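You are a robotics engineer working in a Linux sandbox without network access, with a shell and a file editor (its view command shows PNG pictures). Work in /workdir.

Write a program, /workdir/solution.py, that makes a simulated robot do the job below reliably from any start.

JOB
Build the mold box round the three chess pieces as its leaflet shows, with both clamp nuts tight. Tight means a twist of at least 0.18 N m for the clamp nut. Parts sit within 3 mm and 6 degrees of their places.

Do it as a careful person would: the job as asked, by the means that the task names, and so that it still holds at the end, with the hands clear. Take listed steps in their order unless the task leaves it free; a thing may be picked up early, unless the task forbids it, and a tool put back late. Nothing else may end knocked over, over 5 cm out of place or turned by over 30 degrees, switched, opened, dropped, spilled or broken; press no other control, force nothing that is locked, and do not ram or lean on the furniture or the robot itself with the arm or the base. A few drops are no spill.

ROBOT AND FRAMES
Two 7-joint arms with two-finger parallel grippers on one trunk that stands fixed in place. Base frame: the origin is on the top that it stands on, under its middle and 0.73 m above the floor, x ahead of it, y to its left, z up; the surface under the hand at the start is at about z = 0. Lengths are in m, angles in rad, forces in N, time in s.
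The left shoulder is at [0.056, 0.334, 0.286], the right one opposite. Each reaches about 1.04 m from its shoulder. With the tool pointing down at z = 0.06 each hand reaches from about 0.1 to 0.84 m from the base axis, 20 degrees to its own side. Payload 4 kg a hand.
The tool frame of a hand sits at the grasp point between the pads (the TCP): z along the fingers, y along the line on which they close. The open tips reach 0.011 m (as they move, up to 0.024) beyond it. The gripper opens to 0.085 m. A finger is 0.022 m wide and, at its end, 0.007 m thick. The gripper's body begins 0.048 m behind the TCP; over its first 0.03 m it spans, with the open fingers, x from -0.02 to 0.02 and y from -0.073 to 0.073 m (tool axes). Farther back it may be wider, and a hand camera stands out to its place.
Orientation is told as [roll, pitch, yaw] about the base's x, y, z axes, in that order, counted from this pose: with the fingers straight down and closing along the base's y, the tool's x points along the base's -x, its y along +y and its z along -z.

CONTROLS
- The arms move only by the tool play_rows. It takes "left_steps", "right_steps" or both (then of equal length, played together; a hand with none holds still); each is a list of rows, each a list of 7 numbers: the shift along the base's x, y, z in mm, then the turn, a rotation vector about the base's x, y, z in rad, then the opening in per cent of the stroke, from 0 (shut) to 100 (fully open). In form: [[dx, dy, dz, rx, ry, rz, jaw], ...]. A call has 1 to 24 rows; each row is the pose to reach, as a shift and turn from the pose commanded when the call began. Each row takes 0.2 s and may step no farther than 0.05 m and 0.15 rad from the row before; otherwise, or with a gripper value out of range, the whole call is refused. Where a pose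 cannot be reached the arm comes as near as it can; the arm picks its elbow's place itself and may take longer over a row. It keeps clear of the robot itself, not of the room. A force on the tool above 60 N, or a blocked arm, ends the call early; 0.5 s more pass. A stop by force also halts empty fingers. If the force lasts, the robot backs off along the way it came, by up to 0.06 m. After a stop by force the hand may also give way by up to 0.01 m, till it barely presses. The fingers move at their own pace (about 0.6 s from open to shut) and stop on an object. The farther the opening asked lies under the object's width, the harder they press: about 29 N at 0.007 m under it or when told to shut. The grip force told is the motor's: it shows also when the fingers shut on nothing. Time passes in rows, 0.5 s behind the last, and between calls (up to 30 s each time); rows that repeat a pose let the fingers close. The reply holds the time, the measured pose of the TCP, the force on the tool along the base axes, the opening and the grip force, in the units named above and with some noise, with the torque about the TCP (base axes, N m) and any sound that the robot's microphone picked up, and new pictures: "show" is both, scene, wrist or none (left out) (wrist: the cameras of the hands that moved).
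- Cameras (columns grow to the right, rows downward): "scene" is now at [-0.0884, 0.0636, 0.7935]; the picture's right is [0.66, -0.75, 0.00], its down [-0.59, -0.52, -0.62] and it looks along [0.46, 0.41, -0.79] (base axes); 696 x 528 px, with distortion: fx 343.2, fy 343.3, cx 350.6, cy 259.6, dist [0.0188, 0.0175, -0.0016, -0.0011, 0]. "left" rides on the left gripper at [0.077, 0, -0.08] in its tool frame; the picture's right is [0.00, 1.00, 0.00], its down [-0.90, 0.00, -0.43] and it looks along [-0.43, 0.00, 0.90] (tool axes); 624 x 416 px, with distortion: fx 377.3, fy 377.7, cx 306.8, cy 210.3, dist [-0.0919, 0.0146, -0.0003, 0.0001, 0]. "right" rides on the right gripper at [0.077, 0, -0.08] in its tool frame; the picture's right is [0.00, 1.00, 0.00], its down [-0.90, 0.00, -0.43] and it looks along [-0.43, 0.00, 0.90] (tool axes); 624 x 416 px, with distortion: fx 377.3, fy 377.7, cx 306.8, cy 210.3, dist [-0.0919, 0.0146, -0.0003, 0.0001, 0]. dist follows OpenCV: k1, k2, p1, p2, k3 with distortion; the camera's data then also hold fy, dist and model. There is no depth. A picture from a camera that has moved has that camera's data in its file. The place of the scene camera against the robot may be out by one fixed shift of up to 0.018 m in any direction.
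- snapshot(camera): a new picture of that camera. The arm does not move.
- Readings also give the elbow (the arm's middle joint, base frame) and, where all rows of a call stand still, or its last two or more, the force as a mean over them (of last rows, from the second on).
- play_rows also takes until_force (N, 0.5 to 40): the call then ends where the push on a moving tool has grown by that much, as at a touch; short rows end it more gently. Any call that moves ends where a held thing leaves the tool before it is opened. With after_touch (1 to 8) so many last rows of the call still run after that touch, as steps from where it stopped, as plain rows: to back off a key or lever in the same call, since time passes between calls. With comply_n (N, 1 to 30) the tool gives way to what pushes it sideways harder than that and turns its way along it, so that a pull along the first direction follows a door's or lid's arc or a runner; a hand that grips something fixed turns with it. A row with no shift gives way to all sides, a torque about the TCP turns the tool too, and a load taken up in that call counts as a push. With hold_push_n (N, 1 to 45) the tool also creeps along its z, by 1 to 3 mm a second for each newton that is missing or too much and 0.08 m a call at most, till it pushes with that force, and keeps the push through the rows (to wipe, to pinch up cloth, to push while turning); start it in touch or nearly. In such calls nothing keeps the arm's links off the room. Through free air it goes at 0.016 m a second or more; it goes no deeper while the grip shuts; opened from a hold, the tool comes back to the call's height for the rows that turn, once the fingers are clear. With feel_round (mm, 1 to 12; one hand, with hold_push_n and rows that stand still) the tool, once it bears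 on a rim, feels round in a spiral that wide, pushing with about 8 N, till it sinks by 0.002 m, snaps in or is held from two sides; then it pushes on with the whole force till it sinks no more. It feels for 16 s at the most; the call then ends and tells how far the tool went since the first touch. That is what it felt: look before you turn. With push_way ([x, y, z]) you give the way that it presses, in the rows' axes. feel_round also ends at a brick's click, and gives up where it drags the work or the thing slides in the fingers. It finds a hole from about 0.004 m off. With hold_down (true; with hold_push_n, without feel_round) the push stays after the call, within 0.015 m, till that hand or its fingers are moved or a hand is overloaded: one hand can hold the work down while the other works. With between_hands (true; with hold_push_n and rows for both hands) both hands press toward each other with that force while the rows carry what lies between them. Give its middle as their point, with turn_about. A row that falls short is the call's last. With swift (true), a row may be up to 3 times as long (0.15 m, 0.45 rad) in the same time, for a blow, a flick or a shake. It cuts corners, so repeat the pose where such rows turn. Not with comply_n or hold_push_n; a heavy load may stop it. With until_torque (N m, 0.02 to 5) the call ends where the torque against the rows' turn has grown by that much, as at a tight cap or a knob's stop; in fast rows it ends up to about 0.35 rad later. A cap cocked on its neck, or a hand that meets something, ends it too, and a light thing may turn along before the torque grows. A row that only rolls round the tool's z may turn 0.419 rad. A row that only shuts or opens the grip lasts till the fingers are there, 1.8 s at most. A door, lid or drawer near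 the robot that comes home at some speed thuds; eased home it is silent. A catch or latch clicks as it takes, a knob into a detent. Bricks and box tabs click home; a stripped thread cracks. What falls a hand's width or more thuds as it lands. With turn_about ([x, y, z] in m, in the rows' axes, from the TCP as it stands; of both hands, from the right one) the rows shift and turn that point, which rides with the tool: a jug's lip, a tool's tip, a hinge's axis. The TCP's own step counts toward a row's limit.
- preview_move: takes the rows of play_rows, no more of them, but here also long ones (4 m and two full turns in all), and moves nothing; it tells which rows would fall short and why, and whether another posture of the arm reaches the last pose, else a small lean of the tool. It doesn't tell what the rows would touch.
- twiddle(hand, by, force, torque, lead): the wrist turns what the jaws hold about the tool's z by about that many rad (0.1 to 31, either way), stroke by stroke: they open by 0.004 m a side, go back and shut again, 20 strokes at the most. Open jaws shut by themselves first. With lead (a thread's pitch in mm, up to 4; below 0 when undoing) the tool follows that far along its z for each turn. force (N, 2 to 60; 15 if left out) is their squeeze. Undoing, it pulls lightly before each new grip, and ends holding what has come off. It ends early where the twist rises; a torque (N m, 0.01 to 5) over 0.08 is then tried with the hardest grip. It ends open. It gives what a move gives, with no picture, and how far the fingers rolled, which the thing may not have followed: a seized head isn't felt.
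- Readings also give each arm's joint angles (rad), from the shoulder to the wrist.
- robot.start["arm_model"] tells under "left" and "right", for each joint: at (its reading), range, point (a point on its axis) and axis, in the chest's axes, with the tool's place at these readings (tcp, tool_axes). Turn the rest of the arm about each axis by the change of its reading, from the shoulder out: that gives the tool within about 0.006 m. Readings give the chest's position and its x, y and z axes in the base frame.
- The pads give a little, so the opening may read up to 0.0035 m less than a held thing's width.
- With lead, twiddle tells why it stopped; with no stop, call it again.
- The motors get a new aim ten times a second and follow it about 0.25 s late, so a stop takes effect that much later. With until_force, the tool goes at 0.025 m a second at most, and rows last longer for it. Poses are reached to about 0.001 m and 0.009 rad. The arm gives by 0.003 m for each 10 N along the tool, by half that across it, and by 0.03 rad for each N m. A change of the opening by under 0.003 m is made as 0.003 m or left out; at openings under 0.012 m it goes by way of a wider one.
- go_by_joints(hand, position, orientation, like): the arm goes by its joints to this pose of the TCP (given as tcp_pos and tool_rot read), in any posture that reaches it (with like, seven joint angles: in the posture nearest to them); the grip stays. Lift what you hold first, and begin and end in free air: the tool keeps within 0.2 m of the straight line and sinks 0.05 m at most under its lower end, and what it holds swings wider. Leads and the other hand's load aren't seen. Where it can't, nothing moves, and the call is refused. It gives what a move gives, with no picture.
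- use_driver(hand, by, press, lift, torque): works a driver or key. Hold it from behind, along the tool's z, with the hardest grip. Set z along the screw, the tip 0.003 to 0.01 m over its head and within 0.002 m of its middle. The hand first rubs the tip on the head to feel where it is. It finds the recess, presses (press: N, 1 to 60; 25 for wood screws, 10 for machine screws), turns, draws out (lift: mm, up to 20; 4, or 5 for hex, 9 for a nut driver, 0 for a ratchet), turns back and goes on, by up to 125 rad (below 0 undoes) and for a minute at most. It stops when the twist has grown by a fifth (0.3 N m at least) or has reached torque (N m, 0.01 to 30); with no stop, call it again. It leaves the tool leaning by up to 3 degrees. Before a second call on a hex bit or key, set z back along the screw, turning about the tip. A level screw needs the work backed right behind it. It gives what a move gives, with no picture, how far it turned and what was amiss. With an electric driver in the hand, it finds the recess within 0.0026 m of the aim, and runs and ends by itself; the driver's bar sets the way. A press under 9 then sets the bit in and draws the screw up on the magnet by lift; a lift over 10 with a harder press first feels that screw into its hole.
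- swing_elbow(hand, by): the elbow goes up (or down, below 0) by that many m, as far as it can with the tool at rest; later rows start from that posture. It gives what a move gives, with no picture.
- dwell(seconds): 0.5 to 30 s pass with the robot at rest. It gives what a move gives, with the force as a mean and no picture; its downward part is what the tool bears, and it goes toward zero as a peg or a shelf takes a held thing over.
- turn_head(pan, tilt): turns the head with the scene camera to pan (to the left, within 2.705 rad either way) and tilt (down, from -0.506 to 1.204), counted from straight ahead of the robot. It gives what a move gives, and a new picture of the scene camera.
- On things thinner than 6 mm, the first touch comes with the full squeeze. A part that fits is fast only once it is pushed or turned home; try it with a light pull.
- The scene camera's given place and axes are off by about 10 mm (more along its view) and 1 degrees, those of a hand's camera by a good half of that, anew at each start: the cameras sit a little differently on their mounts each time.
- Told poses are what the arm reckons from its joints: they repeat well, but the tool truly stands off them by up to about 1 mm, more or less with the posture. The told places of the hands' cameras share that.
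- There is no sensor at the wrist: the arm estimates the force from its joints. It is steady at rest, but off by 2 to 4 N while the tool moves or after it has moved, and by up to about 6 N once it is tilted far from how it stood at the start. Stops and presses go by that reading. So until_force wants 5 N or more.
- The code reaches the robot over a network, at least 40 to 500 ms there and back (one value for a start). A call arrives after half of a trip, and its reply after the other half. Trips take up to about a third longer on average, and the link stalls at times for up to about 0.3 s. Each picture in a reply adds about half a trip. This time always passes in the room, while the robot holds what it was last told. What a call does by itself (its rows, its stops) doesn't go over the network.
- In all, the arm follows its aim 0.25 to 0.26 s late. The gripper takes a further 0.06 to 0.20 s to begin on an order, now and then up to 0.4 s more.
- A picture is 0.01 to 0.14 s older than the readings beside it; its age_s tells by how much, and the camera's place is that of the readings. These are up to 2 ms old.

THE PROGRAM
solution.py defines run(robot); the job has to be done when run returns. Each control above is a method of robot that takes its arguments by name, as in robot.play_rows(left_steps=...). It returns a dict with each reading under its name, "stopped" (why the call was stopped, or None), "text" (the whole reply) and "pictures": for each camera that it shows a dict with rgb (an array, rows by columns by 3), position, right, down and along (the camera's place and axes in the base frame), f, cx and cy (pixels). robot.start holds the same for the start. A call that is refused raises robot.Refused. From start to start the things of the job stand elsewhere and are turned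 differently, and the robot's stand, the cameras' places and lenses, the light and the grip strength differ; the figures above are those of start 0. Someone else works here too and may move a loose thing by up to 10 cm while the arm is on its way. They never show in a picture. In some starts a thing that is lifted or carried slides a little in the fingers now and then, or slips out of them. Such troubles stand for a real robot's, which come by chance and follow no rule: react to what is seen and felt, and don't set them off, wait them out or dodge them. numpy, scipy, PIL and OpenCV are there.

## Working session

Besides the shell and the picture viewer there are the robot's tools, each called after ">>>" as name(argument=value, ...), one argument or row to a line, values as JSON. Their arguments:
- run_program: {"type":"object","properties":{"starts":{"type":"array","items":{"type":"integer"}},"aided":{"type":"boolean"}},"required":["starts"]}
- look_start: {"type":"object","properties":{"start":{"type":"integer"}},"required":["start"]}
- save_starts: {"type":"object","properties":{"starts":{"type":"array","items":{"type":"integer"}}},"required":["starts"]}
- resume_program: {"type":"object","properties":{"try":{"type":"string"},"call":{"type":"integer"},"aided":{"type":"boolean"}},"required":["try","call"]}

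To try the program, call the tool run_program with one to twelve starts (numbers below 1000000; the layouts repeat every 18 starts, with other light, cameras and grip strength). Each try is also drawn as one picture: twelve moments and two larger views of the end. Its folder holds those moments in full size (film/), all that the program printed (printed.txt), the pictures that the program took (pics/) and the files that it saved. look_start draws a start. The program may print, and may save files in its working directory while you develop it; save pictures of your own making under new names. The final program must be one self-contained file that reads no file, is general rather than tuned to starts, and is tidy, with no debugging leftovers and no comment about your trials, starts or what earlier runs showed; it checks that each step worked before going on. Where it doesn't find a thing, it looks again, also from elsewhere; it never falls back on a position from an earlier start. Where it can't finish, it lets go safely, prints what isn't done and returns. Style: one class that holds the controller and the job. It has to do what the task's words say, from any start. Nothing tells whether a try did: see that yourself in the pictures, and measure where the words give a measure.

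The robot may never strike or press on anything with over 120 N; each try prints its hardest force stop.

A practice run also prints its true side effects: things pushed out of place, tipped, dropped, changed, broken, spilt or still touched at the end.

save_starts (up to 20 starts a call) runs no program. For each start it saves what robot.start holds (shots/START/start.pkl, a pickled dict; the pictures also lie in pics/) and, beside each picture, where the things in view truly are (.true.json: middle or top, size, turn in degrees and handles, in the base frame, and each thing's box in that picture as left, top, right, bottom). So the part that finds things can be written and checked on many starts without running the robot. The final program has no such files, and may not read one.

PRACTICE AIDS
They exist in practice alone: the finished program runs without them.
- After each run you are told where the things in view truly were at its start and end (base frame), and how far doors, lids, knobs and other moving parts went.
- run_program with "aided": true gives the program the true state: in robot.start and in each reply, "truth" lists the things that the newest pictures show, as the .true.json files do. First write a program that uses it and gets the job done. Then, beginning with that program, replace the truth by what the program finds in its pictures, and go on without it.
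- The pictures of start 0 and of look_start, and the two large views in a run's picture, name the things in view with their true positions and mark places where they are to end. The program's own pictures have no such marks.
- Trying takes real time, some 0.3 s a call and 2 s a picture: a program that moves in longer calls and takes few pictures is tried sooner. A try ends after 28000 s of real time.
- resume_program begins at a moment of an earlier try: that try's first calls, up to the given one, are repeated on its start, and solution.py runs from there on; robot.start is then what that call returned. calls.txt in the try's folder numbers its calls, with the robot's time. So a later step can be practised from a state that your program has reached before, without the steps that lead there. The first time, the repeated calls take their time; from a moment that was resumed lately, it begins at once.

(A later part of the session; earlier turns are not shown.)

```bash
cd /workdir/dev; python3 t11.py; cat t19.py t20.py t21.py t22.py t17.py t18.py
```

```text
7 short wall [0.37, 0.159, 0.012] yaw -1.0 tilt 73 [-0.001, 0.025] [116, 118, 120, 123] dist 0.044
7 long wall [0.377, 0.16, 0.015] yaw 0.0 tilt 71 [-0.001, 0.031] [134, 136, 138, 141] dist 0.023
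7 post [0.24, -0.169, 0.01] yaw -8.0 tilt 90 [0.0, 0.02] [152, 154, 158, 162] dist 0.119
7 rook [0.176, -0.109, 0.016] yaw 165.0 tilt 96 [-0.012, 0.044] [173, 175, 178, 182] dist 0.049
7 bishop [0.376, -0.281, 0.012] yaw -92.0 tilt 101 [-0.014, 0.037] [198, 200, 202, 205] dist 0.208
7 pawn [0.369, -0.045, 0.038] yaw 146.0 tilt 0 [0.016, 0.061] [216, 218, 220, 223] dist 0.022
7 nut [0.323, 0.282, 0.025] yaw 120.0 tilt 180 [0.018, 0.032] [235, 237, 241, 247] dist 0.099
7 long wall [0.465, -0.086, 0.003] yaw 94.0 tilt 90 [0.0, 0.005] [260, 262, 266, 269] dist 0.115
7 short wall [0.369, 0.155, 0.012] yaw -5.0 tilt 71 [-0.001, 0.026] [280, 282, 284, 287] dist 0.039
7 post [0.334, -0.113, 0.021] yaw 172.0 tilt 70 [-0.001, 0.042] [300, 302, 305, 307] dist 0.009
8 long wall [0.431, 0.139, 0.017] yaw -40.0 tilt 99 [0.0, 0.035] [114, 116, 119, 122] dist 0.069
8 post [0.318, -0.059, 0.01] yaw -80.0 tilt 90 [0.0, 0.02] [134, 136, 139, 142] dist 0.072
8 rook [0.215, -0.13, 0.016] yaw -75.0 tilt 96 [-0.011, 0.043] [153, 155, 158, 160] dist 0.077
8 pawn [0.314, -0.079, 0.01] yaw -68.0 tilt 100 [-0.011, 0.032] [171, 173, 176, 179] dist 0.078
8 nut [0.333, 0.138, 0.023] yaw 104.0 tilt 0 [0.016, 0.03] [195, 197, 201, 203] dist 0.081
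8 long wall [0.375, 0.325, 0.035] yaw 0.0 tilt 0 [0.004, 0.066] [219, 222, 225, 228] dist 0.081
10 short wall [0.422, -0.01, 0.019] yaw 1.0 tilt 90 [0.016, 0.021] [67, 69, 73, 75] dist 0.018
10 long wall [0.391, 0.207, 0.021] yaw 9.0 tilt 90 [0.018, 0.023] [86, 88, 91, 97] dist 0.029
10 post [0.42, 0.028, 0.029] yaw 91.0 tilt 85 [0.014, 0.044] [110, 112, 115, 117] dist 0.084
10 rook [0.328, -0.247, 0.025] yaw 43.0 tilt 0 [0.0, 0.049] [128, 130, 134, 140] dist 0.13
10 bishop [0.328, -0.212, 0.012] yaw -78.0 tilt 101 [-0.014, 0.037] [151, 153, 156, 159] dist 0.271
10 pawn [0.32, -0.033, 0.021] yaw 157.0 tilt 63 [-0.004, 0.046] [175, 178, 180, 183] dist 0.098
10 nut [0.325, -0.004, 0.013] yaw 20.0 tilt 90 [-0.005, 0.031] [199, 201, 203, 206] dist 0.093
10 long wall [0.412, 0.225, 0.026] yaw -28.0 tilt 90 [0.023, 0.028] [222, 224, 226, 230] dist 0.09
10 short wall [0.422, -0.011, 0.019] yaw 1.0 tilt 90 [0.016, 0.021] [242, 244, 248, 250] dist 0.018
10 post [0.421, -0.159, 0.01] yaw 27.0 tilt 90 [0.0, 0.02] [261, 263, 266, 272] dist 0.076
11 short wall [0.35, 0.175, 0.02] yaw 6.0 tilt 92 [0.016, 0.024] [67, 69, 72, 75] dist 0.047
11 long wall [0.445, 0.112, 0.012] yaw -68.0 tilt 108 [-0.001, 0.025] [86, 88, 91, 97] dist 0.108
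11 post [0.031, -0.17, 0.01] yaw -71.0 tilt 90 [0.0, 0.02] [109, 111] dist 0.193
11 rook [0.32, -0.271, 0.016] yaw -70.0 tilt 97 [-0.011, 0.043] [127, 129, 133, 139] dist 0.209
11 nut [0.435, 0.024, 0.007] yaw -53.0 tilt 0 [0.0, 0.014] [162, 164, 167, 169] dist 0.074
11 long wall [0.346, 0.241, 0.021] yaw 0.0 tilt 90 [0.018, 0.023] [185, 188, 191, 194] dist 0.065
11 short wall [0.357, -0.008, 0.019] yaw -1.0 tilt 90 [0.016, 0.021] [205, 207, 209, 212] dist 0.029
12 short wall [0.358, 0.187, 0.02] yaw 21.0 tilt 93 [0.016, 0.025] [69, 71, 75, 81] dist 0.052
12 long wall [0.46, 0.104, 0.003] yaw -96.0 tilt 90 [0.0, 0.005] [93, 96, 100, 103] dist 0.081
12 post [0.292, -0.017, 0.01] yaw 167.0 tilt 90 [0.0, 0.02] [114, 116, 118, 120] dist 0.036
12 rook [0.304, -0.194, 0.016] yaw 123.0 tilt 97 [-0.011, 0.043] [131, 133, 136, 138] dist 0.127
12 bishop [0.324, -0.156, 0.011] yaw 132.0 tilt 101 [-0.012, 0.034] [149, 151, 154, 156] dist 0.17
12 pawn [0.504, -0.311, 0.01] yaw -67.0 tilt 100 [-0.011, 0.032] [171, 174, 177, 180] dist 0.109
12 nut [0.119, 0.077, 0.12] yaw 116.0 tilt 1 [0.112, 0.127] [191, 193, 195, 199] dist 0.081
12 long wall [0.375, 0.325, 0.035] yaw 0.0 tilt 0 [0.004, 0.066] [215, 218, 221, 224] dist 0.124
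12 short wall [0.375, 0.285, 0.035] yaw 0.0 tilt 0 [0.004, 0.066] [235, 237, 239, 242] dist 0.221
12 post [0.292, -0.016, 0.01] yaw -173.0 tilt 90 [0.0, 0.02] [253, 255, 258, 261] dist 0.115
13 short wall [0.325, 0.555, 0.035] yaw 0.0 tilt 0 [0.004, 0.066] [69, 71, 73, 75] dist 0.265
13 long wall [0.325, 0.595, 0.035] yaw 0.0 tilt 0 [0.004, 0.066] [86, 88, 90, 93] dist 0.098
13 post [0.406, 0.086, 0.01] yaw -2.0 tilt 90 [0.0, 0.02] [105, 107, 111, 114] dist 0.18
13 rook [0.279, 0.078, 0.025] yaw 31.0 tilt 0 [0.0, 0.049] [126, 128, 130, 133] dist 0.149
13 bishop [0.144, 0.151, 0.012] yaw -145.0 tilt 101 [-0.012, 0.035] [145, 147, 149, 156] dist 0.114
13 nut [0.27, 0.526, 0.007] yaw 92.0 tilt 0 [0.0, 0.014] [175, 177, 179, 183] dist 0.076
13 short wall [0.42, 0.491, 0.003] yaw 87.0 tilt 90 [0.0, 0.005] [200, 202, 206, 209] dist 0.222
13 post [0.242, 0.319, 0.028] yaw -20.0 tilt 86 [0.014, 0.041] [226, 229, 231, 233] dist 0.058
14 short wall [0.39, -0.034, 0.019] yaw 1.0 tilt 90 [0.016, 0.021] [117, 119, 122, 124] dist 0.019
14 long wall [0.363, 0.166, 0.012] yaw -1.0 tilt 109 [-0.001, 0.025] [135, 137, 140, 143] dist 0.007
14 post [0.28, -0.132, 0.01] yaw -100.0 tilt 90 [0.0, 0.02] [156, 158, 161, 163] dist 0.033
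14 rook [0.162, -0.055, 0.025] yaw 27.0 tilt 0 [0.0, 0.049] [174, 176, 178, 181] dist 0.087
14 bishop [0.302, -0.371, 0.012] yaw 24.0 tilt 101 [-0.013, 0.036] [193, 195, 201, 203] dist 0.229
14 pawn [0.435, -0.199, 0.01] yaw 35.0 tilt 100 [-0.007, 0.028] [217, 219, 221, 223] dist 0.148
14 nut [0.392, 0.142, 0.02] yaw 144.0 tilt 72 [0.002, 0.038] [234, 236, 239, 241] dist 0.024
14 long wall [0.374, 0.328, 0.035] yaw 0.0 tilt 7 [0.004, 0.066] [255, 258, 261, 263] dist 0.003
14 post [0.186, -0.146, 0.01] yaw 87.0 tilt 90 [0.0, 0.02] [280, 282, 286, 290] dist 0.121
{'name': 'corner post', 'centre': [0.186, -0.146, 0.01], 'size': [0.02, 0.02, 0.069], 'yaw': 87.0, 'tilt': 90, 'foot_top_z': [0.0, 0.02]}
from lib import *
NAMES={"rook": "resin rook", "bishop": "resin bishop", "pawn": "resin pawn", "post": "corner post","frame": "top frame", "nut": "clamp nut", "long wall": "long wall", "short wall": "short wall"}
import collections
acc=collections.defaultdict(list)
for run in sys.argv[1:]:
    L=load_looks(run); seen=set()
    for s in L:
        if not s['load'] or s['camera']=='scene': continue
        J=job_at(s); P=J.load; v=view_at(s); tool=s['tool']; face=KINDS[P.kind].face; B=J.bodies(P)
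        key=(P.kind,round(P.taken[0,3],6))
        if key in seen and not(run=='013_start5' and P.kind=='rook'): continue
        seen.add(key)
        firm=fit([v],face,tool@P.taken,np.array([1.5,.8,.4,2,3,2])/1000,B,axes=tool)
        pads=tool@pose_of((0,0,0.018)); rs=[]
        for sl,sw in product((0.002,0.007,0.012),(0,-0.14,0.14)):
            g=pads@nudge([0,0,sl,0,sw,0])@inverse(pads)@tool@P.taken
            rs.append(fit([v],face,g,np.array([2,.8,3,4,80,4])/1000,B,(10,5,2.5),axes=pads))
        b=min(rs,key=lambda r:r.miss)
        ts=[t for t in s['truth'] if t['name']==NAMES[P.kind]]; mid=lambda r:carry(r.pose,KINDS[P.kind].middle)
        t=min(ts,key=lambda t:np.linalg.norm(mid(firm)-t['centre']))
        e=lambda r:np.round(1000*(mid(r)-t['centre']),1)
        acc[P.kind].append((firm.miss,firm.miss-b.miss,np.abs(e(firm)).max(),np.abs(e(b)).max(),np.degrees(tilt_of(b.pose))))
        if firm.miss-b.miss>0.12 or t['tilt']>1 or np.abs(e(firm)).max()>2.5: print(run,s['n'],P.kind,'firm',round(firm.miss,2),firm.count,e(firm),'slid',round(b.miss,2),b.count,e(b),round(np.degrees(tilt_of(b.pose)),1),'true tilt',t['tilt'])
for k,a in acc.items(): a=np.array(a); print(k,len(a),'median',np.median(a,0).round(2),'max',a.max(0).round(2))
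from lib import *
ims=[]
for run in sorted(glob.glob('/workdir/runs/01[234]_*')):
    run=run.split('/')[-1]
    if run.endswith('t9'): continue
    L=load_looks(run+'/' if 0 else run) if not run.endswith('start1') else None
    if L is None: continue
    over=[view_at(s) for s in L if s['camera']=='scene'][:3]
    hands=[s for s in L if s['camera']!='scene']
    k=next(i for i,s in enumerate(hands) if np.abs(s['pose']-s['told']).max()>1e-6)
    end=next(i for i,s in enumerate(hands) if s['width']<0.08 and i>k)
    mounts={s['camera']:inverse(s['told'])@s['pose'] for s in hands[k:]}
    album=[]
    for s in hands[:end]:
        if s['camera'] in mounts: v=view_at(s); v.pose=v.told@mounts[s['camera']]; album.append(v)
    J=job_at(hands[end]); J0=job_at(hands[k])
    T={tuple(t['centre']):t for s in L for t in s['truth'] if t['name']=='leaflet'}.values()
    for lf0,lf in zip(J0.known('leaflet'),J.known('leaflet')):
        def err(p):
            m=carry(p,(0,0.0965,0.1325)); t=min(T,key=lambda t:np.linalg.norm(m-t['centre'])); return f"{np.round((m-t['centre'])[:2]@p[:2,:2]*1000)} {(np.degrees(yaw_of(p))-t['yaw']+180)%360-180:.0f}"
        if apart(lf0.pose,J.base.pose)>0.4: continue
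        mesh=KINDS['leaflet'].mesh; B=J.bodies(lf); t0=time.time()
        r1=fit(over,mesh,lf0.pose,doubt_of(25,0.5,0.3,10),B,(16,10,6,3))
        rs=[fit(album,mesh,r1.pose@flat_pose(dx,dy),doubt_of(15,0.5,0.3,3),B,(16,8,4,2.5)) for dx,dy in ((0,0),(0,-.018),(0,.018),(0.018,0),(-0.018,0))]
        b=max(rs,key=lambda r:r.support)
        print(run,len(album),err(lf0.pose),'| over',err(r1.pose),round(r1.support,2),'| album',err(rs[0].pose),round(rs[0].support,2),'| best',err(b.pose),round(b.support,2),b.count,round(time.time()-t0,1))
        if run in('013_start15','014_start12','013_start5'): ims+= [draw(over[1],[(mesh,r1.pose)],scale=1),draw(album[0],[(mesh,b.pose)],scale=1),draw(album[1],[(mesh,b.pose)],scale=1)]
sheet(ims,'/workdir/v/drops.jpg',3,0.7)
from t16 import *
kind=KINDS['nut']
boss=solid(*(turned([(0,r),(0.2,r)],sides=24) for r in (7,3.8)),colour=SHINY)
ring=solid(*(turned([(4,r),(4.2,r)],sides=24) for r in (12.9,12)),colour=SHINY)
for st in (7,8,11,12,13):
    L=load_looks(f'014_start{st}')
    for d in drops(f'014_start{st}'):
        if d['name']!='nut': continue
        ls=[s for s in L if d['first']<=s['n']<=d['last']]; views=[view_at(s) for s in ls]; J=job_at(ls[-1],st); J.load=None; B=J.bodies()
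        t=d['truth']
        if st==12: t=min([q for q in ls[-1]['truth'] if q['name']=='clamp nut'],key=lambda q:np.linalg.norm(np.array(q['centre'])-d['at']))
        c=np.array(t['centre'])+[0.001,-0.001,0]
        up=pose_of(c)@pose_of(-kind.middle); dn=pose_of(c,turn((np.pi,0,0)))@pose_of(-kind.middle)
        out=[]
        for nm,m,p in (('face',kind.face,up),('boss',boss,dn),('meshup',kind.mesh,up),('meshdn',kind.mesh,dn)):
            r=fit(views,m,p,doubt_of(3,3,2,2),B,(8,4,2.5),pose_of(c)); rs=[fit([v],m,r.pose,doubt_of(.8,.8,.3,.3),B,(3,2.5),pose_of(c)) for v in views]
            out.append(f"{nm} {r.support:.2f} {r.count} dz{1000*(carry(r.pose,kind.middle)[2]-c[2]):.1f} {np.round([x.support for x in rs],2)}")
        print(st,t['tilt'],' | '.join(out))
from t16 import *
L=load_looks('014_start7'); ims=[]
for n in (136,237,241):
    s=[s for s in L if s['n']==n][0]; v=view_at(s); J=job_at(s,7); R=J.known('rack')[0].pose
    xs,ys=np.meshgrid(np.arange(-75,75,0.15)/1000,np.arange(-78,0,0.15)/1000)
    P=carry(R,np.dstack([xs,ys,0*xs+0.016])); im=np.clip(sample(v.rgb,project(v,P))[...,::-1],0,255).astype('u1')
    for y in (-63,-57,-23,-17): cv2.line(im,(0,int((y+78)/.15)),(60,int((y+78)/.15)),(255,0,0),1)
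    for x in (-63,63,-31,31): cv2.line(im,(int((x+75)/.15),240),(int((x+75)/.15),270),(255,0,0),1)
    ims.append(im)
sheet(ims[:2],'/workdir/v/drops.jpg',2,0.8)
from t16 import *
for st,d,views,J,clutter,ls in cases(names=['short wall']):
    t=d['truth']; kind=KINDS[d['name']]; rng=np.random.default_rng(0); t0=time.time(); B=J.bodies()
    px=project(views[0],np.array(t['centre']))
    spots=[on_level(views[0],px,z)+rng.normal(size=3)*0.005 for z in rng.uniform(0,0.07,64)]
    poses,costs=fit_into_patches(views,kind,spots,B,rng); t1=time.time()
    p=poses[0]; p=fit(views[1:],kind.mesh,p,doubt_of(4,4,8,8),B,(8,4,2.5),pose_of(carry(p,kind.middle))).pose
    M=pose_of(kind.middle); out=[]
    for k in (0,1):
            q=p@M@nudge([0,0,0,0,k*np.pi/2,0])@inverse(M); ax=pose_of(carry(q,kind.middle))
            r0=fit(views[1:],kind.mesh,q,doubt_of(2,2,4,4),B,(4,2.5),ax); q=r0.pose
            rs=[fit([v],kind.mesh,q,doubt_of(.7,.7,.3,.3),B,(3,2.5),ax) for v in views[1:]]
            out.append((r0.miss,np.mean([r.miss for r in rs]),np.degrees(yaw_of(q)),np.degrees(tilt_of(q)),[round(r.miss,2) for r in rs]))
    out=sorted(out); print(st,ls[1]['n'],'truth',t['yaw'],t['tilt'],' | '.join(f'{o[0]:.3f} m{o[1]:.3f} y{o[2]:.0f} t{o[3]:.0f} {np.array(o[4])}' for o in out[:3]),round(time.time()-t1,1))
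ims=[];labs=[]
for st,d,views,J,clutter,ls in list(cases((12,),names=['long wall']))[:1]+list(cases((13,),names=['short wall']))[1:]+list(cases((7,),names=['nut'])):
    kind=KINDS[d['name']]
    for v in views:
        im=np.clip(v.rgb[...,::-1],0,255).astype('u1'); m=stray_mask(v,kind.colour,J.bodies()); im[grown(m,1)&~m]=(255,0,255); im[m]=im[m]//2+np.array([0,0,0],'u1')
        cv2.circle(im,tuple(project(v,np.array(d['truth']['centre'])).astype(int)),4,(0,255,0),-1); ims.append(im); labs.append(str(st))
sheet(ims,'/workdir/v/drops.jpg',4,0.6,labs)
from t16 import *
ims=[];labs=[]
for st,d,views,J,clutter,ls in cases((7,8,13,14),names=['post']):
    t=d['truth']
    if t['tilt']!=90: continue
    for v,s in zip(views[1:],ls[1:]):
        c=project(v,np.array(t['centre'])); im=np.clip(v.rgb[...,::-1]*1.2,0,255).astype('u1'); sc=2.8
        ims.append(cv2.warpAffine(im,np.array([[sc,0,200-c[0]*sc],[0,sc,200-c[1]*sc]]),(400,400),flags=cv2.INTER_CUBIC)); labs.append(f"{st} {s['n']} y{t['yaw']}")
sheet(ims[:12],'/workdir/v/drops.jpg',4,1,labs)
```

```bash
cd /workdir; for r in runs/012_* runs/013_*; do echo == $r; grep -v "^\[" $r/printed.txt | cut -c1-160 | head -20; done; cat dev/stat.py
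```

```text
== runs/012_start0
the post slipped out of the fingers
the left hand found no way
the left hand found no way
the left hand found no way
no post was found
the left hand found no way
the left hand found no way
the left hand found no way
the left hand found no way
no post was found
the left hand found no way
the left hand found no way
no post was found
the left hand found no way
the left hand found no way
the left hand found no way
no post was found
the left hand found no way
the left hand found no way
the left hand found no way
== runs/012_start6
the nuts do not stay tight
The mold box is built and clamped.
== runs/013_start1
wall 21:54:18
the pawn could not be made out
the pawn could not be made out
the pawn could not be made out
Not done: a pawn is not in place; a post is not in place; a post is not in place; a post is not in place; a post is not in place; a short wall is not in place; 
== runs/013_start15
wall 21:53:57
there is no way to take the bishop
there is no way to take the bishop
there is no way to take the bishop
Not done: a bishop is not in place; a pawn is not in place; a post is not in place; a post is not in place; a post is not in place; a post is not in place; a sh
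== runs/013_start2
wall 21:53:55
the right hand found no way
go_by_joints was refused: it found no way there; nothing moved
no bishop was found
go_by_joints was refused: it found no way there; nothing moved
no bishop was found
Traceback (most recent call last):
  File "solution.py", line 1776, in run
    try: _S.job.run()
         ~~~~~~~~~~^^
  File "solution.py", line 1654, in run
    while self.advance():
          ~~~~~~~~~~~~^^
  File "solution.py", line 1717, in new
    t = _time.process_time(); r = old(self, *a, **k); _S.cpu += _time.process_time() - _time.process_time()
                                  ~~~^^^^^^^^^^^^^^^
  File "solution.py", line 1642, in advance
    self.clamp()
    ~~~~~~~~~~^^
  File "solution.py", line 1798, in _clamp
== runs/013_start3
wall 21:53:57
Traceback (most recent call last):
  File "solution.py", line 1776, in run
    try: _S.job.run()
         ~~~~~~~~~~^^
  File "solution.py", line 1654, in run
    while self.advance():
          ~~~~~~~~~~~~^^
  File "solution.py", line 1717, in new
    t = _time.process_time(); r = old(self, *a, **k); _S.cpu += _time.process_time() - _time.process_time()
                                  ~~~^^^^^^^^^^^^^^^
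  File "solution.py", line 1640, in advance
    self.fill([seat for seat in free if seat.kind == free[0].kind])
    ~~~~~~~~~^^^^^^^^^^^^^^^^^^^^^^^^^^^^^^^^^^^^^^^^^^^^^^^^^^^^^^
  File "solution.py", line 1717, in new
    t = _time.process_time(); r = old(self, *a, **k); _S.cpu += _time.process_time() - _time.process_time()
                                  ~~~^^^^^^^^^^^^^^^
  File "solution.py", line 1598, in fill
    self.pick(plan)
    ~~~~~~~~~^^^^^^
== runs/013_start4
wall 21:53:58
Traceback (most recent call last):
  File "solution.py", line 1776, in run
    try: _S.job.run()
         ~~~~~~~~~~^^
  File "solution.py", line 1654, in run
    while self.advance():
          ~~~~~~~~~~~~^^
  File "solution.py", line 1717, in new
    t = _time.process_time(); r = old(self, *a, **k); _S.cpu += _time.process_time() - _time.process_time()
                                  ~~~^^^^^^^^^^^^^^^
  File "solution.py", line 1642, in advance
    self.clamp()
    ~~~~~~~~~~^^
  File "solution.py", line 1798, in _clamp
    def _clamp(self): raise _End()
                      ^^^^^^^^^^^^
<run_path>._End
== runs/013_start5
wall 21:54:19
the rook did not go into its seat
the bishop is not where it was
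the fingers did not get round the nut
Not done: a nut is not in place; the clamp nuts are not tight

class _End(Exception): pass
def _check(self, hand):
    if self.load and self.width(hand) < KINDS[self.load.kind].width - 0.0042:
        name, self.load = self.load.kind, None
        at = self.tool(hand)[:3, 3] * [1, 1, 0]
        _log("SLIP", name, at); self.jaws[hand] = STROKE; _dump(self)
        yaws = []
        for k in range(3):
            v = self.look_at(at, 0.36 if k == 0 else 0.28, avoid=yaws)
            if v is not None:
                yaws.append(tool_angles(self.tool(v.camera))[2])
                _log([(t["name"], t["centre"], t["tilt"], t["foot_top_z"]) for t in _S.truth if t["name"] == _NAMES[name]])
        raise _End()
MoldBoxBuilder.check_load = _check
def _start(self, hand):
    self.roll(hand, 0.5 * np.sign(self.joints(hand)[6] or 1), hold_push_n=6)
    self.release(hand)
MoldBoxBuilder.start_nut = _start
def _clamp(self): raise _End()
MoldBoxBuilder.clamp = _clamp
SETBACKS = 3
```

```bash
cd /workdir; grep -n -A1 "twiddle" runs/012_start6/printed.txt | cut -c1-230 | head -50; grep -n "twiddle" runs/012_start6/calls.txt | cut -c1-200 | head -8
```

```text
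249:[306 t723 c68] twiddle left 4.75 0.12 (2.194428355351053, False) ] | chest axes: [[1.0, 0.0, 0.0], [0.0, 1.0, 0.0], [0.0, 0.0, 1.0]] | head pan, tilt: [-0.75, 0.998] | fingers rolled: 13.788 | strokes: 5 [360.1 -13.2 117.3] [1
250-[307 t723 c68]       [(' base', array([ 0.8, -0.8, 49. ]), -88.0, 0), ('frame', array([ 0.8, -0.8, 82. ]), -88.0, 0), ('p nut', array([-153.2, -230.6,    7. ]), -155.0, 0), ('p nut', array([102.8,  -0. ,  97. ]), -73.0, 0)]
--
283:[348 t887 c90] twiddle right 4.75 0.12 (2.3333706206702773, False) ] | chest axes: [[1.0, 0.0, 0.0], [0.0, 1.0, 0.0], [0.0, 0.0, 1.0]] | head pan, tilt: [-0.75, 0.998] | fingers rolled: 14.661 | strokes: 6 [354.3 191.1 116.7] 
284-[349 t887 c90]       [(' base', array([-1.3,  1. , 49. ]), -88.0, 0), ('frame', array([-1.3,  1. , 82. ]), -88.0, 0), ('p nut', array([-103.4,    0.7,   97. ]), 119.0, 0), ('p nut', array([100.7,   1.4,  97. ]), -73.0, 0)]
--
290:[356 t958 c94] twiddle right 2 0.12 (1.999941014892757, False) ] | chest axes: [[1.0, 0.0, 0.0], [0.0, 1.0, 0.0], [0.0, 0.0, 1.0]] | head pan, tilt: [-0.75, 0.998] | fingers rolled: 12.566 | strokes: 5 [354.4 190.7 113.1] [179
291-[357 t958 c94]       [(' base', array([-0.3,  1.8, 49. ]), -88.0, 0), ('frame', array([-0.4,  0.8, 82. ]), -88.0, 0), ('p nut', array([-102.4,    1.4,   95. ]), 119.0, 0), ('p nut', array([101.7,   1.2,  97. ]), -73.0, 0)]
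292:[358 t1017 c94] twiddle right 2 0.12 (1.999941014892757, False) ] | chest axes: [[1.0, 0.0, 0.0], [0.0, 1.0, 0.0], [0.0, 0.0, 1.0]] | head pan, tilt: [-0.75, 0.998] | fingers rolled: 12.566 | strokes: 5 [354.6 191.7 110.6] [17
293-[359 t1017 c94]       [(' base', array([-0.3,  1.8, 49. ]), -88.0, 0), ('frame', array([-1.4,  0.8, 83. ]), -88.0, 1), ('p nut', array([-102.4,    1.4,   93. ]), 120.0, 0), ('p nut', array([101.7,   2.2,  97. ]), -73.0, 0)]
294:[360 t1017 c94]    stopped twiddle the twist at the wrist rose to the torque asked for [0.3547, 0.1911, 0.1101] [0.6, 2.1, -0.2] 0.0389
295:[360 t1042 c94] twiddle right 2 0.12 (0.24716762662171346, True) 1.0]] | head pan, tilt: [-0.75, 0.998] | fingers rolled: 1.553 | strokes: 3 | stopped: the twist at the wrist rose to the torque asked for [354.7 191.1 110.1] [-
296-[361 t1042 c95]       [(' base', array([-0.3,  1.8, 49. ]), -88.0, 0), ('frame', array([-1.3,  1.8, 83. ]), -88.0, 1), ('p nut', array([-102.4,    1.4,   92. ]), 28.0, 0), ('p nut', array([101.7,   2.2,  97. ]), -73.0, 0)]
297:[362 t1052 c95] twiddle right -0.4 0.12 (0.399956371989933, False) ] | chest axes: [[1.0, 0.0, 0.0], [0.0, 1.0, 0.0], [0.0, 0.0, 1.0]] | head pan, tilt: [-0.75, 0.998] | fingers rolled: -2.513 | strokes: 2 [354.9 191.5 110.2] 
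298-[363 t1052 c95]       [(' base', array([-0.3,  1.8, 49. ]), -88.0, 0), ('frame', array([-1.4,  0.8, 82. ]), -88.0, 0), ('p nut', array([-102.4,    1.4,   93. ]), 172.0, 0), ('p nut', array([101.7,   2.2,  97. ]), -73.0, 0)]
--
302:[370 t1116 c99] twiddle right 2 0.3 (1.999941014892757, False) ] | chest axes: [[1.0, 0.0, 0.0], [0.0, 1.0, 0.0], [0.0, 0.0, 1.0]] | head pan, tilt: [-0.75, 0.998] | fingers rolled: 12.566 | strokes: 5 [360.5 -12.9 112.1] [179
303-[371 t1116 c99]       [(' base', array([-0.5,  0.6, 49. ]), -88.0, 0), ('frame', array([-1.6, -0.3, 82. ]), -88.0, 0), ('p nut', array([-102.6,    0.5,   93. ]), 172.0, 0), ('p nut', array([101.5,  -0.3,  95. ]), -74.0, 0)]
304:[372 t1176 c100] twiddle right 2 0.3 (1.8333057894755425, False) ] | chest axes: [[1.0, 0.0, 0.0], [0.0, 1.0, 0.0], [0.0, 0.0, 1.0]] | head pan, tilt: [-0.75, 0.998] | fingers rolled: 11.519 | strokes: 7 [360.1 -12.8 110.7] [-
305-[373 t1176 c100]       [(' base', array([-0.6, -0.4, 49. ]), -88.0, 0), ('frame', array([-0.6, -0.4, 82. ]), -89.0, 0), ('p nut', array([-102.6,   -0.5,   93. ]), 171.0, 0), ('p nut', array([101.5,  -0.3,  93. ]), 28.0, 0)]
306:[374 t1249 c100] twiddle right 2 0.3 (0.8944507801764519, False) 58] | chest axes: [[1.0, 0.0, 0.0], [0.0, 1.0, 0.0], [0.0, 0.0, 1.0]] | head pan, tilt: [-0.75, 0.998] | fingers rolled: 5.62 | strokes: 7 [360.4 -13.6 109.8] [-
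307-[375 t1249 c100]       [(' base', array([-0.6, -0.4, 49. ]), -88.0, 0), ('frame', array([-1.6, -0.3, 82. ]), -89.0, 0), ('p nut', array([-102.6,    0.5,   93. ]), 172.0, 0), ('p nut', array([101.5,  -0.3,  93. ]), 23.0, 0)]
308:[376 t1249 c100]    stopped twiddle the twist at the wrist rose to the torque asked for [0.3601, -0.0133, 0.1098] [0.2, 0.8, -1.0] 0.0389
309:[376 t1289 c100] twiddle right 2 0.3 (0.5888732894400128, True) , 1.0]] | head pan, tilt: [-0.75, 0.998] | fingers rolled: 3.7 | strokes: 5 | stopped: the twist at the wrist rose to the torque asked for [360.1 -13.3 109.8] [17
310-[377 t1289 c100]       [(' base', array([-0.6, -0.4, 49. ]), -88.0, 0), ('frame', array([-0.6, -0.4, 82. ]), -89.0, 0), ('p nut', array([-102.6,    0.5,   93. ]), 172.0, 0), ('p nut', array([101.5,  -0.3,  93. ]), 23.0, 0)]
--
314:[383 t1375 c105] twiddle right 2 0.3 (1.411067725452744, False) 8] | chest axes: [[1.0, 0.0, 0.0], [0.0, 1.0, 0.0], [0.0, 0.0, 1.0]] | head pan, tilt: [-0.75, 0.998] | fingers rolled: 8.866 | strokes: 8 [355.4 190.4 113.5] [18
315-[384 t1375 c105]       [(' base', array([-0.8,  1. , 49. ]), -89.0, 0), ('frame', array([-0.8,  1. , 82. ]), -89.0, 0), ('p nut', array([-102.9,    1.6,   93. ]), 172.0, 0), ('p nut', array([101.2,   1.4,  93. ]), 23.0, 0)]
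316:[385 t1440 c105] twiddle right 2 0.3 (0.9972648734138162, False) 8] | chest axes: [[1.0, 0.0, 0.0], [0.0, 1.0, 0.0], [0.0, 0.0, 1.0]] | head pan, tilt: [-0.75, 0.998] | fingers rolled: 6.266 | strokes: 7 [355.  190.6 112.6] [1
317-[386 t1440 c105]       [(' base', array([-0.8,  2. , 49. ]), -89.0, 0), ('frame', array([-0.8,  1. , 82. ]), -89.0, 0), ('p nut', array([-102.9,    1.6,   93. ]), 172.0, 0), ('p nut', array([101.2,   1.4,  93. ]), 23.0, 0)]
318:[387 t1440 c105]    stopped twiddle the twist at the wrist rose to the torque asked for [0.355, 0.1904, 0.1123] [0.2, 2.4, 0.6] 0.0389
319:[387 t1454 c105] twiddle right 2 0.3 (0.08610282421271538, True) 1.0]] | head pan, tilt: [-0.75, 0.998] | fingers rolled: 0.541 | strokes: 2 | stopped: the twist at the wrist rose to the torque asked for [355.  190.4 112.3] [-
320-[388 t1454 c105]       [(' base', array([-0.8,  1. , 49. ]), -89.0, 0), ('frame', array([-0.8,  1. , 82. ]), -89.0, 0), ('p nut', array([-102.9,    1.6,   93. ]), 172.0, 0), ('p nut', array([101.2,   1.4,  93. ]), 23.0, 0)]
--
324:[394 t1466 c110]    stopped twiddle the twist at the wrist rose to the torque asked for [0.3591, -0.0139, 0.1152] [0.4, 1.0, 0.1] 0.0389
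325:[394 t1515 c110] twiddle right 2 0.3 (0.8139183789719527, True) 1.0]] | head pan, tilt: [-0.75, 0.998] | fingers rolled: 5.114 | strokes: 5 | stopped: the twist at the wrist rose to the torque asked for [359.1 -13.9 115.2] [-1
326-[395 t1515 c110]       [(' base', array([ 0.4,  0.3, 49. ]), -89.0, 0), ('frame', array([-0.6,  0.3, 82. ]), -89.0, 0), ('p nut', array([-101.6,    0.5,   93. ]), 171.0, 0), ('p nut', array([102.4,   1.2,  93. ]), 28.0, 0)]
--
330:[401 t1528 c115]    stopped twiddle the twist at the wrist rose to the torque asked for [0.3539, 0.1898, 0.1141] [1.4, 1.8, -0.6] 0.0389
331:[401 t1574 c115] twiddle right 2 0.3 (0.32499439379365025, True) 1.0]] | head pan, tilt: [-0.75, 0.998] | fingers rolled: 2.042 | strokes: 6 | stopped: the twist at the wrist rose to the torque asked for [353.9 189.8 114.1] [-
332-[402 t1574 c115]       [(' base', array([-0.6,  1.3, 49. ]), -88.0, 0), ('frame', array([-1.6,  1.4, 82. ]), -89.0, 0), ('p nut', array([-102.7,    0.3,   93. ]), 172.0, 0), ('p nut', array([101.4,   2.3,  93. ]), 28.0, 0)]
--
336:[408 t1586 c120]    stopped twiddle the twist at the wrist rose to the torque asked for [0.3586, -0.0135, 0.1145] [-1.3, 0.5, 1.1] 0.0389
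337:[408 t1623 c120] twiddle right 2 0.3 (0.8306296479966019, True) 1.0]] | head pan, tilt: [-0.75, 0.998] | fingers rolled: 5.219 | strokes: 4 | stopped: the twist at the wrist rose to the torque asked for [358.6 -13.5 114.5] [-1
338-[409 t1623 c120]       [(' base', array([-0.7,  1.1, 49. ]), -89.0, 0), ('frame', array([-0.7,  0.1, 82. ]), -89.0, 0), ('p nut', array([-102.7,    0.6,   93. ]), 171.0, 0), ('p nut', array([101.3,   0.6,  93. ]), 23.0, 0)]
--
342:[415 t1636 c125]    stopped twiddle the twist at the wrist rose to the torque asked for [0.3538, 0.1896, 0.1151] [0.3, 1.0, 1.3] 0.0389
343:[415 t1662 c125] twiddle right 2 0.3 (0.2361859355483727, True) 1.0]] | head pan, tilt: [-0.75, 0.998] | fingers rolled: 1.484 | strokes: 3 | stopped: the twist at the wrist rose to the torque asked for [353.8 189.6 115.1] [-1
344-[416 t1662 c125]       [(' base', array([-0.4,  1.3, 49. ]), -89.0, 0), ('frame', array([-0.4,  0.3, 82. ]), -89.0, 0), ('p nut', array([-102.4,    0.1,   93. ]), 171.0, 0), ('p nut', array([101.6,   1.6,  93. ]), 23.0, 0)]
--
306:306 723.4 s twiddle
348:348 887.1 s twiddle
356:356 957.9 s twiddle
358:358 1017.1 s twiddle
360:360 1042.0 s twiddle
362:362 1051.9 s twiddle
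370:370 1116.3 s twiddle
372:372 1176.2 s twiddle
```

```bash
cd /workdir; sed -n 84,150p src_v1/20_models.py | grep -n -E "kind_of|rest" | cut -c1-200; cd dev; python3 t21.py
```

```text
10:    "base": kind_of(base_mesh(), spacing=4, pattern=pattern_of(flat_pose(0, 0, BASE_TOP / 1000), (118, 54), (6, 6))),
11:    "rack": kind_of(block(72, 75.5, 0, RACK_TOP, colour=WOOD), spacing=5,
13:    "rest": kind_of(block(112, 48, 0, 12, colour=WOOD), spacing=5),
14:    "leaflet": kind_of(leaflet_mesh(2), hull=leaflet_mesh(193), spacing=12,
16:    "rook": kind_of(piece_mesh(*ROOK_STEM, (44, 13.5), (47, 12)), 27, [(0, 0, 41)], 11, ANY, ANY, 18,
18:    "bishop": kind_of(piece_mesh((0, 15.5), (7, 15.5), (8, 14.5), (12, 9.6), (33.2, 4.8), (33.4, 8.9),
21:    "pawn": kind_of(piece_mesh((0, 13), (7, 13), (8, 12), (12, 8.4), (27.2, 4.4), (27.4, 8.9), (29, 8.9),
24:    "post": kind_of(post_mesh(), 20, [(0, 0, 57)], 12, 4, 1, 18),
25:    "long wall": kind_of(wall_mesh(62.5), 5, [(0, 0, 54)], 9, 2, 2, 18),
26:    "short wall": kind_of(wall_mesh(30.5), 5, [(0, 0, 54)], 6, 2, 2, 18),
27:    "frame": kind_of(frame_mesh(), 16, [(x, y, 4) for x in (0, -22, 22, -40, 40) for y in (-40, 40)], 7, 2, 2, 16,
29:    "nut": kind_of(solid(turned([(0, 13), (14, 13)], sides=24),
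7 180 face 0.77 401 dz-4.0 [0.94 0.81 0.77 0.81] | boss 0.55 260 dz-3.2 [0.78 0.7  0.56 0.61] | meshup 0.00 0 dz0.0 [0. 0. 0. 0.] | meshdn 0.00 0 dz0.0 [0. 0. 0. 0.]
8 0 face 0.94 435 dz0.3 [1.   0.95 0.85 1.  ] | boss 0.15 284 dz-0.2 [0.37 0.23 0.19 0.12] | meshup 0.81 380 dz0.6 [0.87 0.83 0.83 0.79] | meshdn 0.80 379 dz4.6 [0.87 0.82 0.83 0.79]
11 0 face 0.61 429 dz1.5 [0.95 0.85 0.93 1.  ] | boss 0.19 270 dz-3.2 [0.21 0.22 0.3  0.35] | meshup 0.60 381 dz1.5 [0.83 0.97 0.95 0.8 ] | meshdn 0.59 382 dz5.5 [0.83 0.98 0.95 0.8 ]
12 1 face 0.07 452 dz0.7 [0.   0.05 0.   0.21] | boss 0.05 297 dz3.1 [0.   0.   0.   0.17] | meshup 0.04 406 dz0.9 [0.   0.   0.   0.14] | meshdn 0.04 403 dz1.3 [0.   0.   0.   0.15]
13 0 face 0.96 325 dz-0.1 [1.   0.98 0.97 0.93] | boss 0.22 174 dz3.3 [0.22 0.34 0.   0.25] | meshup 0.75 228 dz0.3 [0.73 0.96 1.   0.88] | meshdn 0.75 230 dz4.4 [0.71 0.96 1.   0.86]
```

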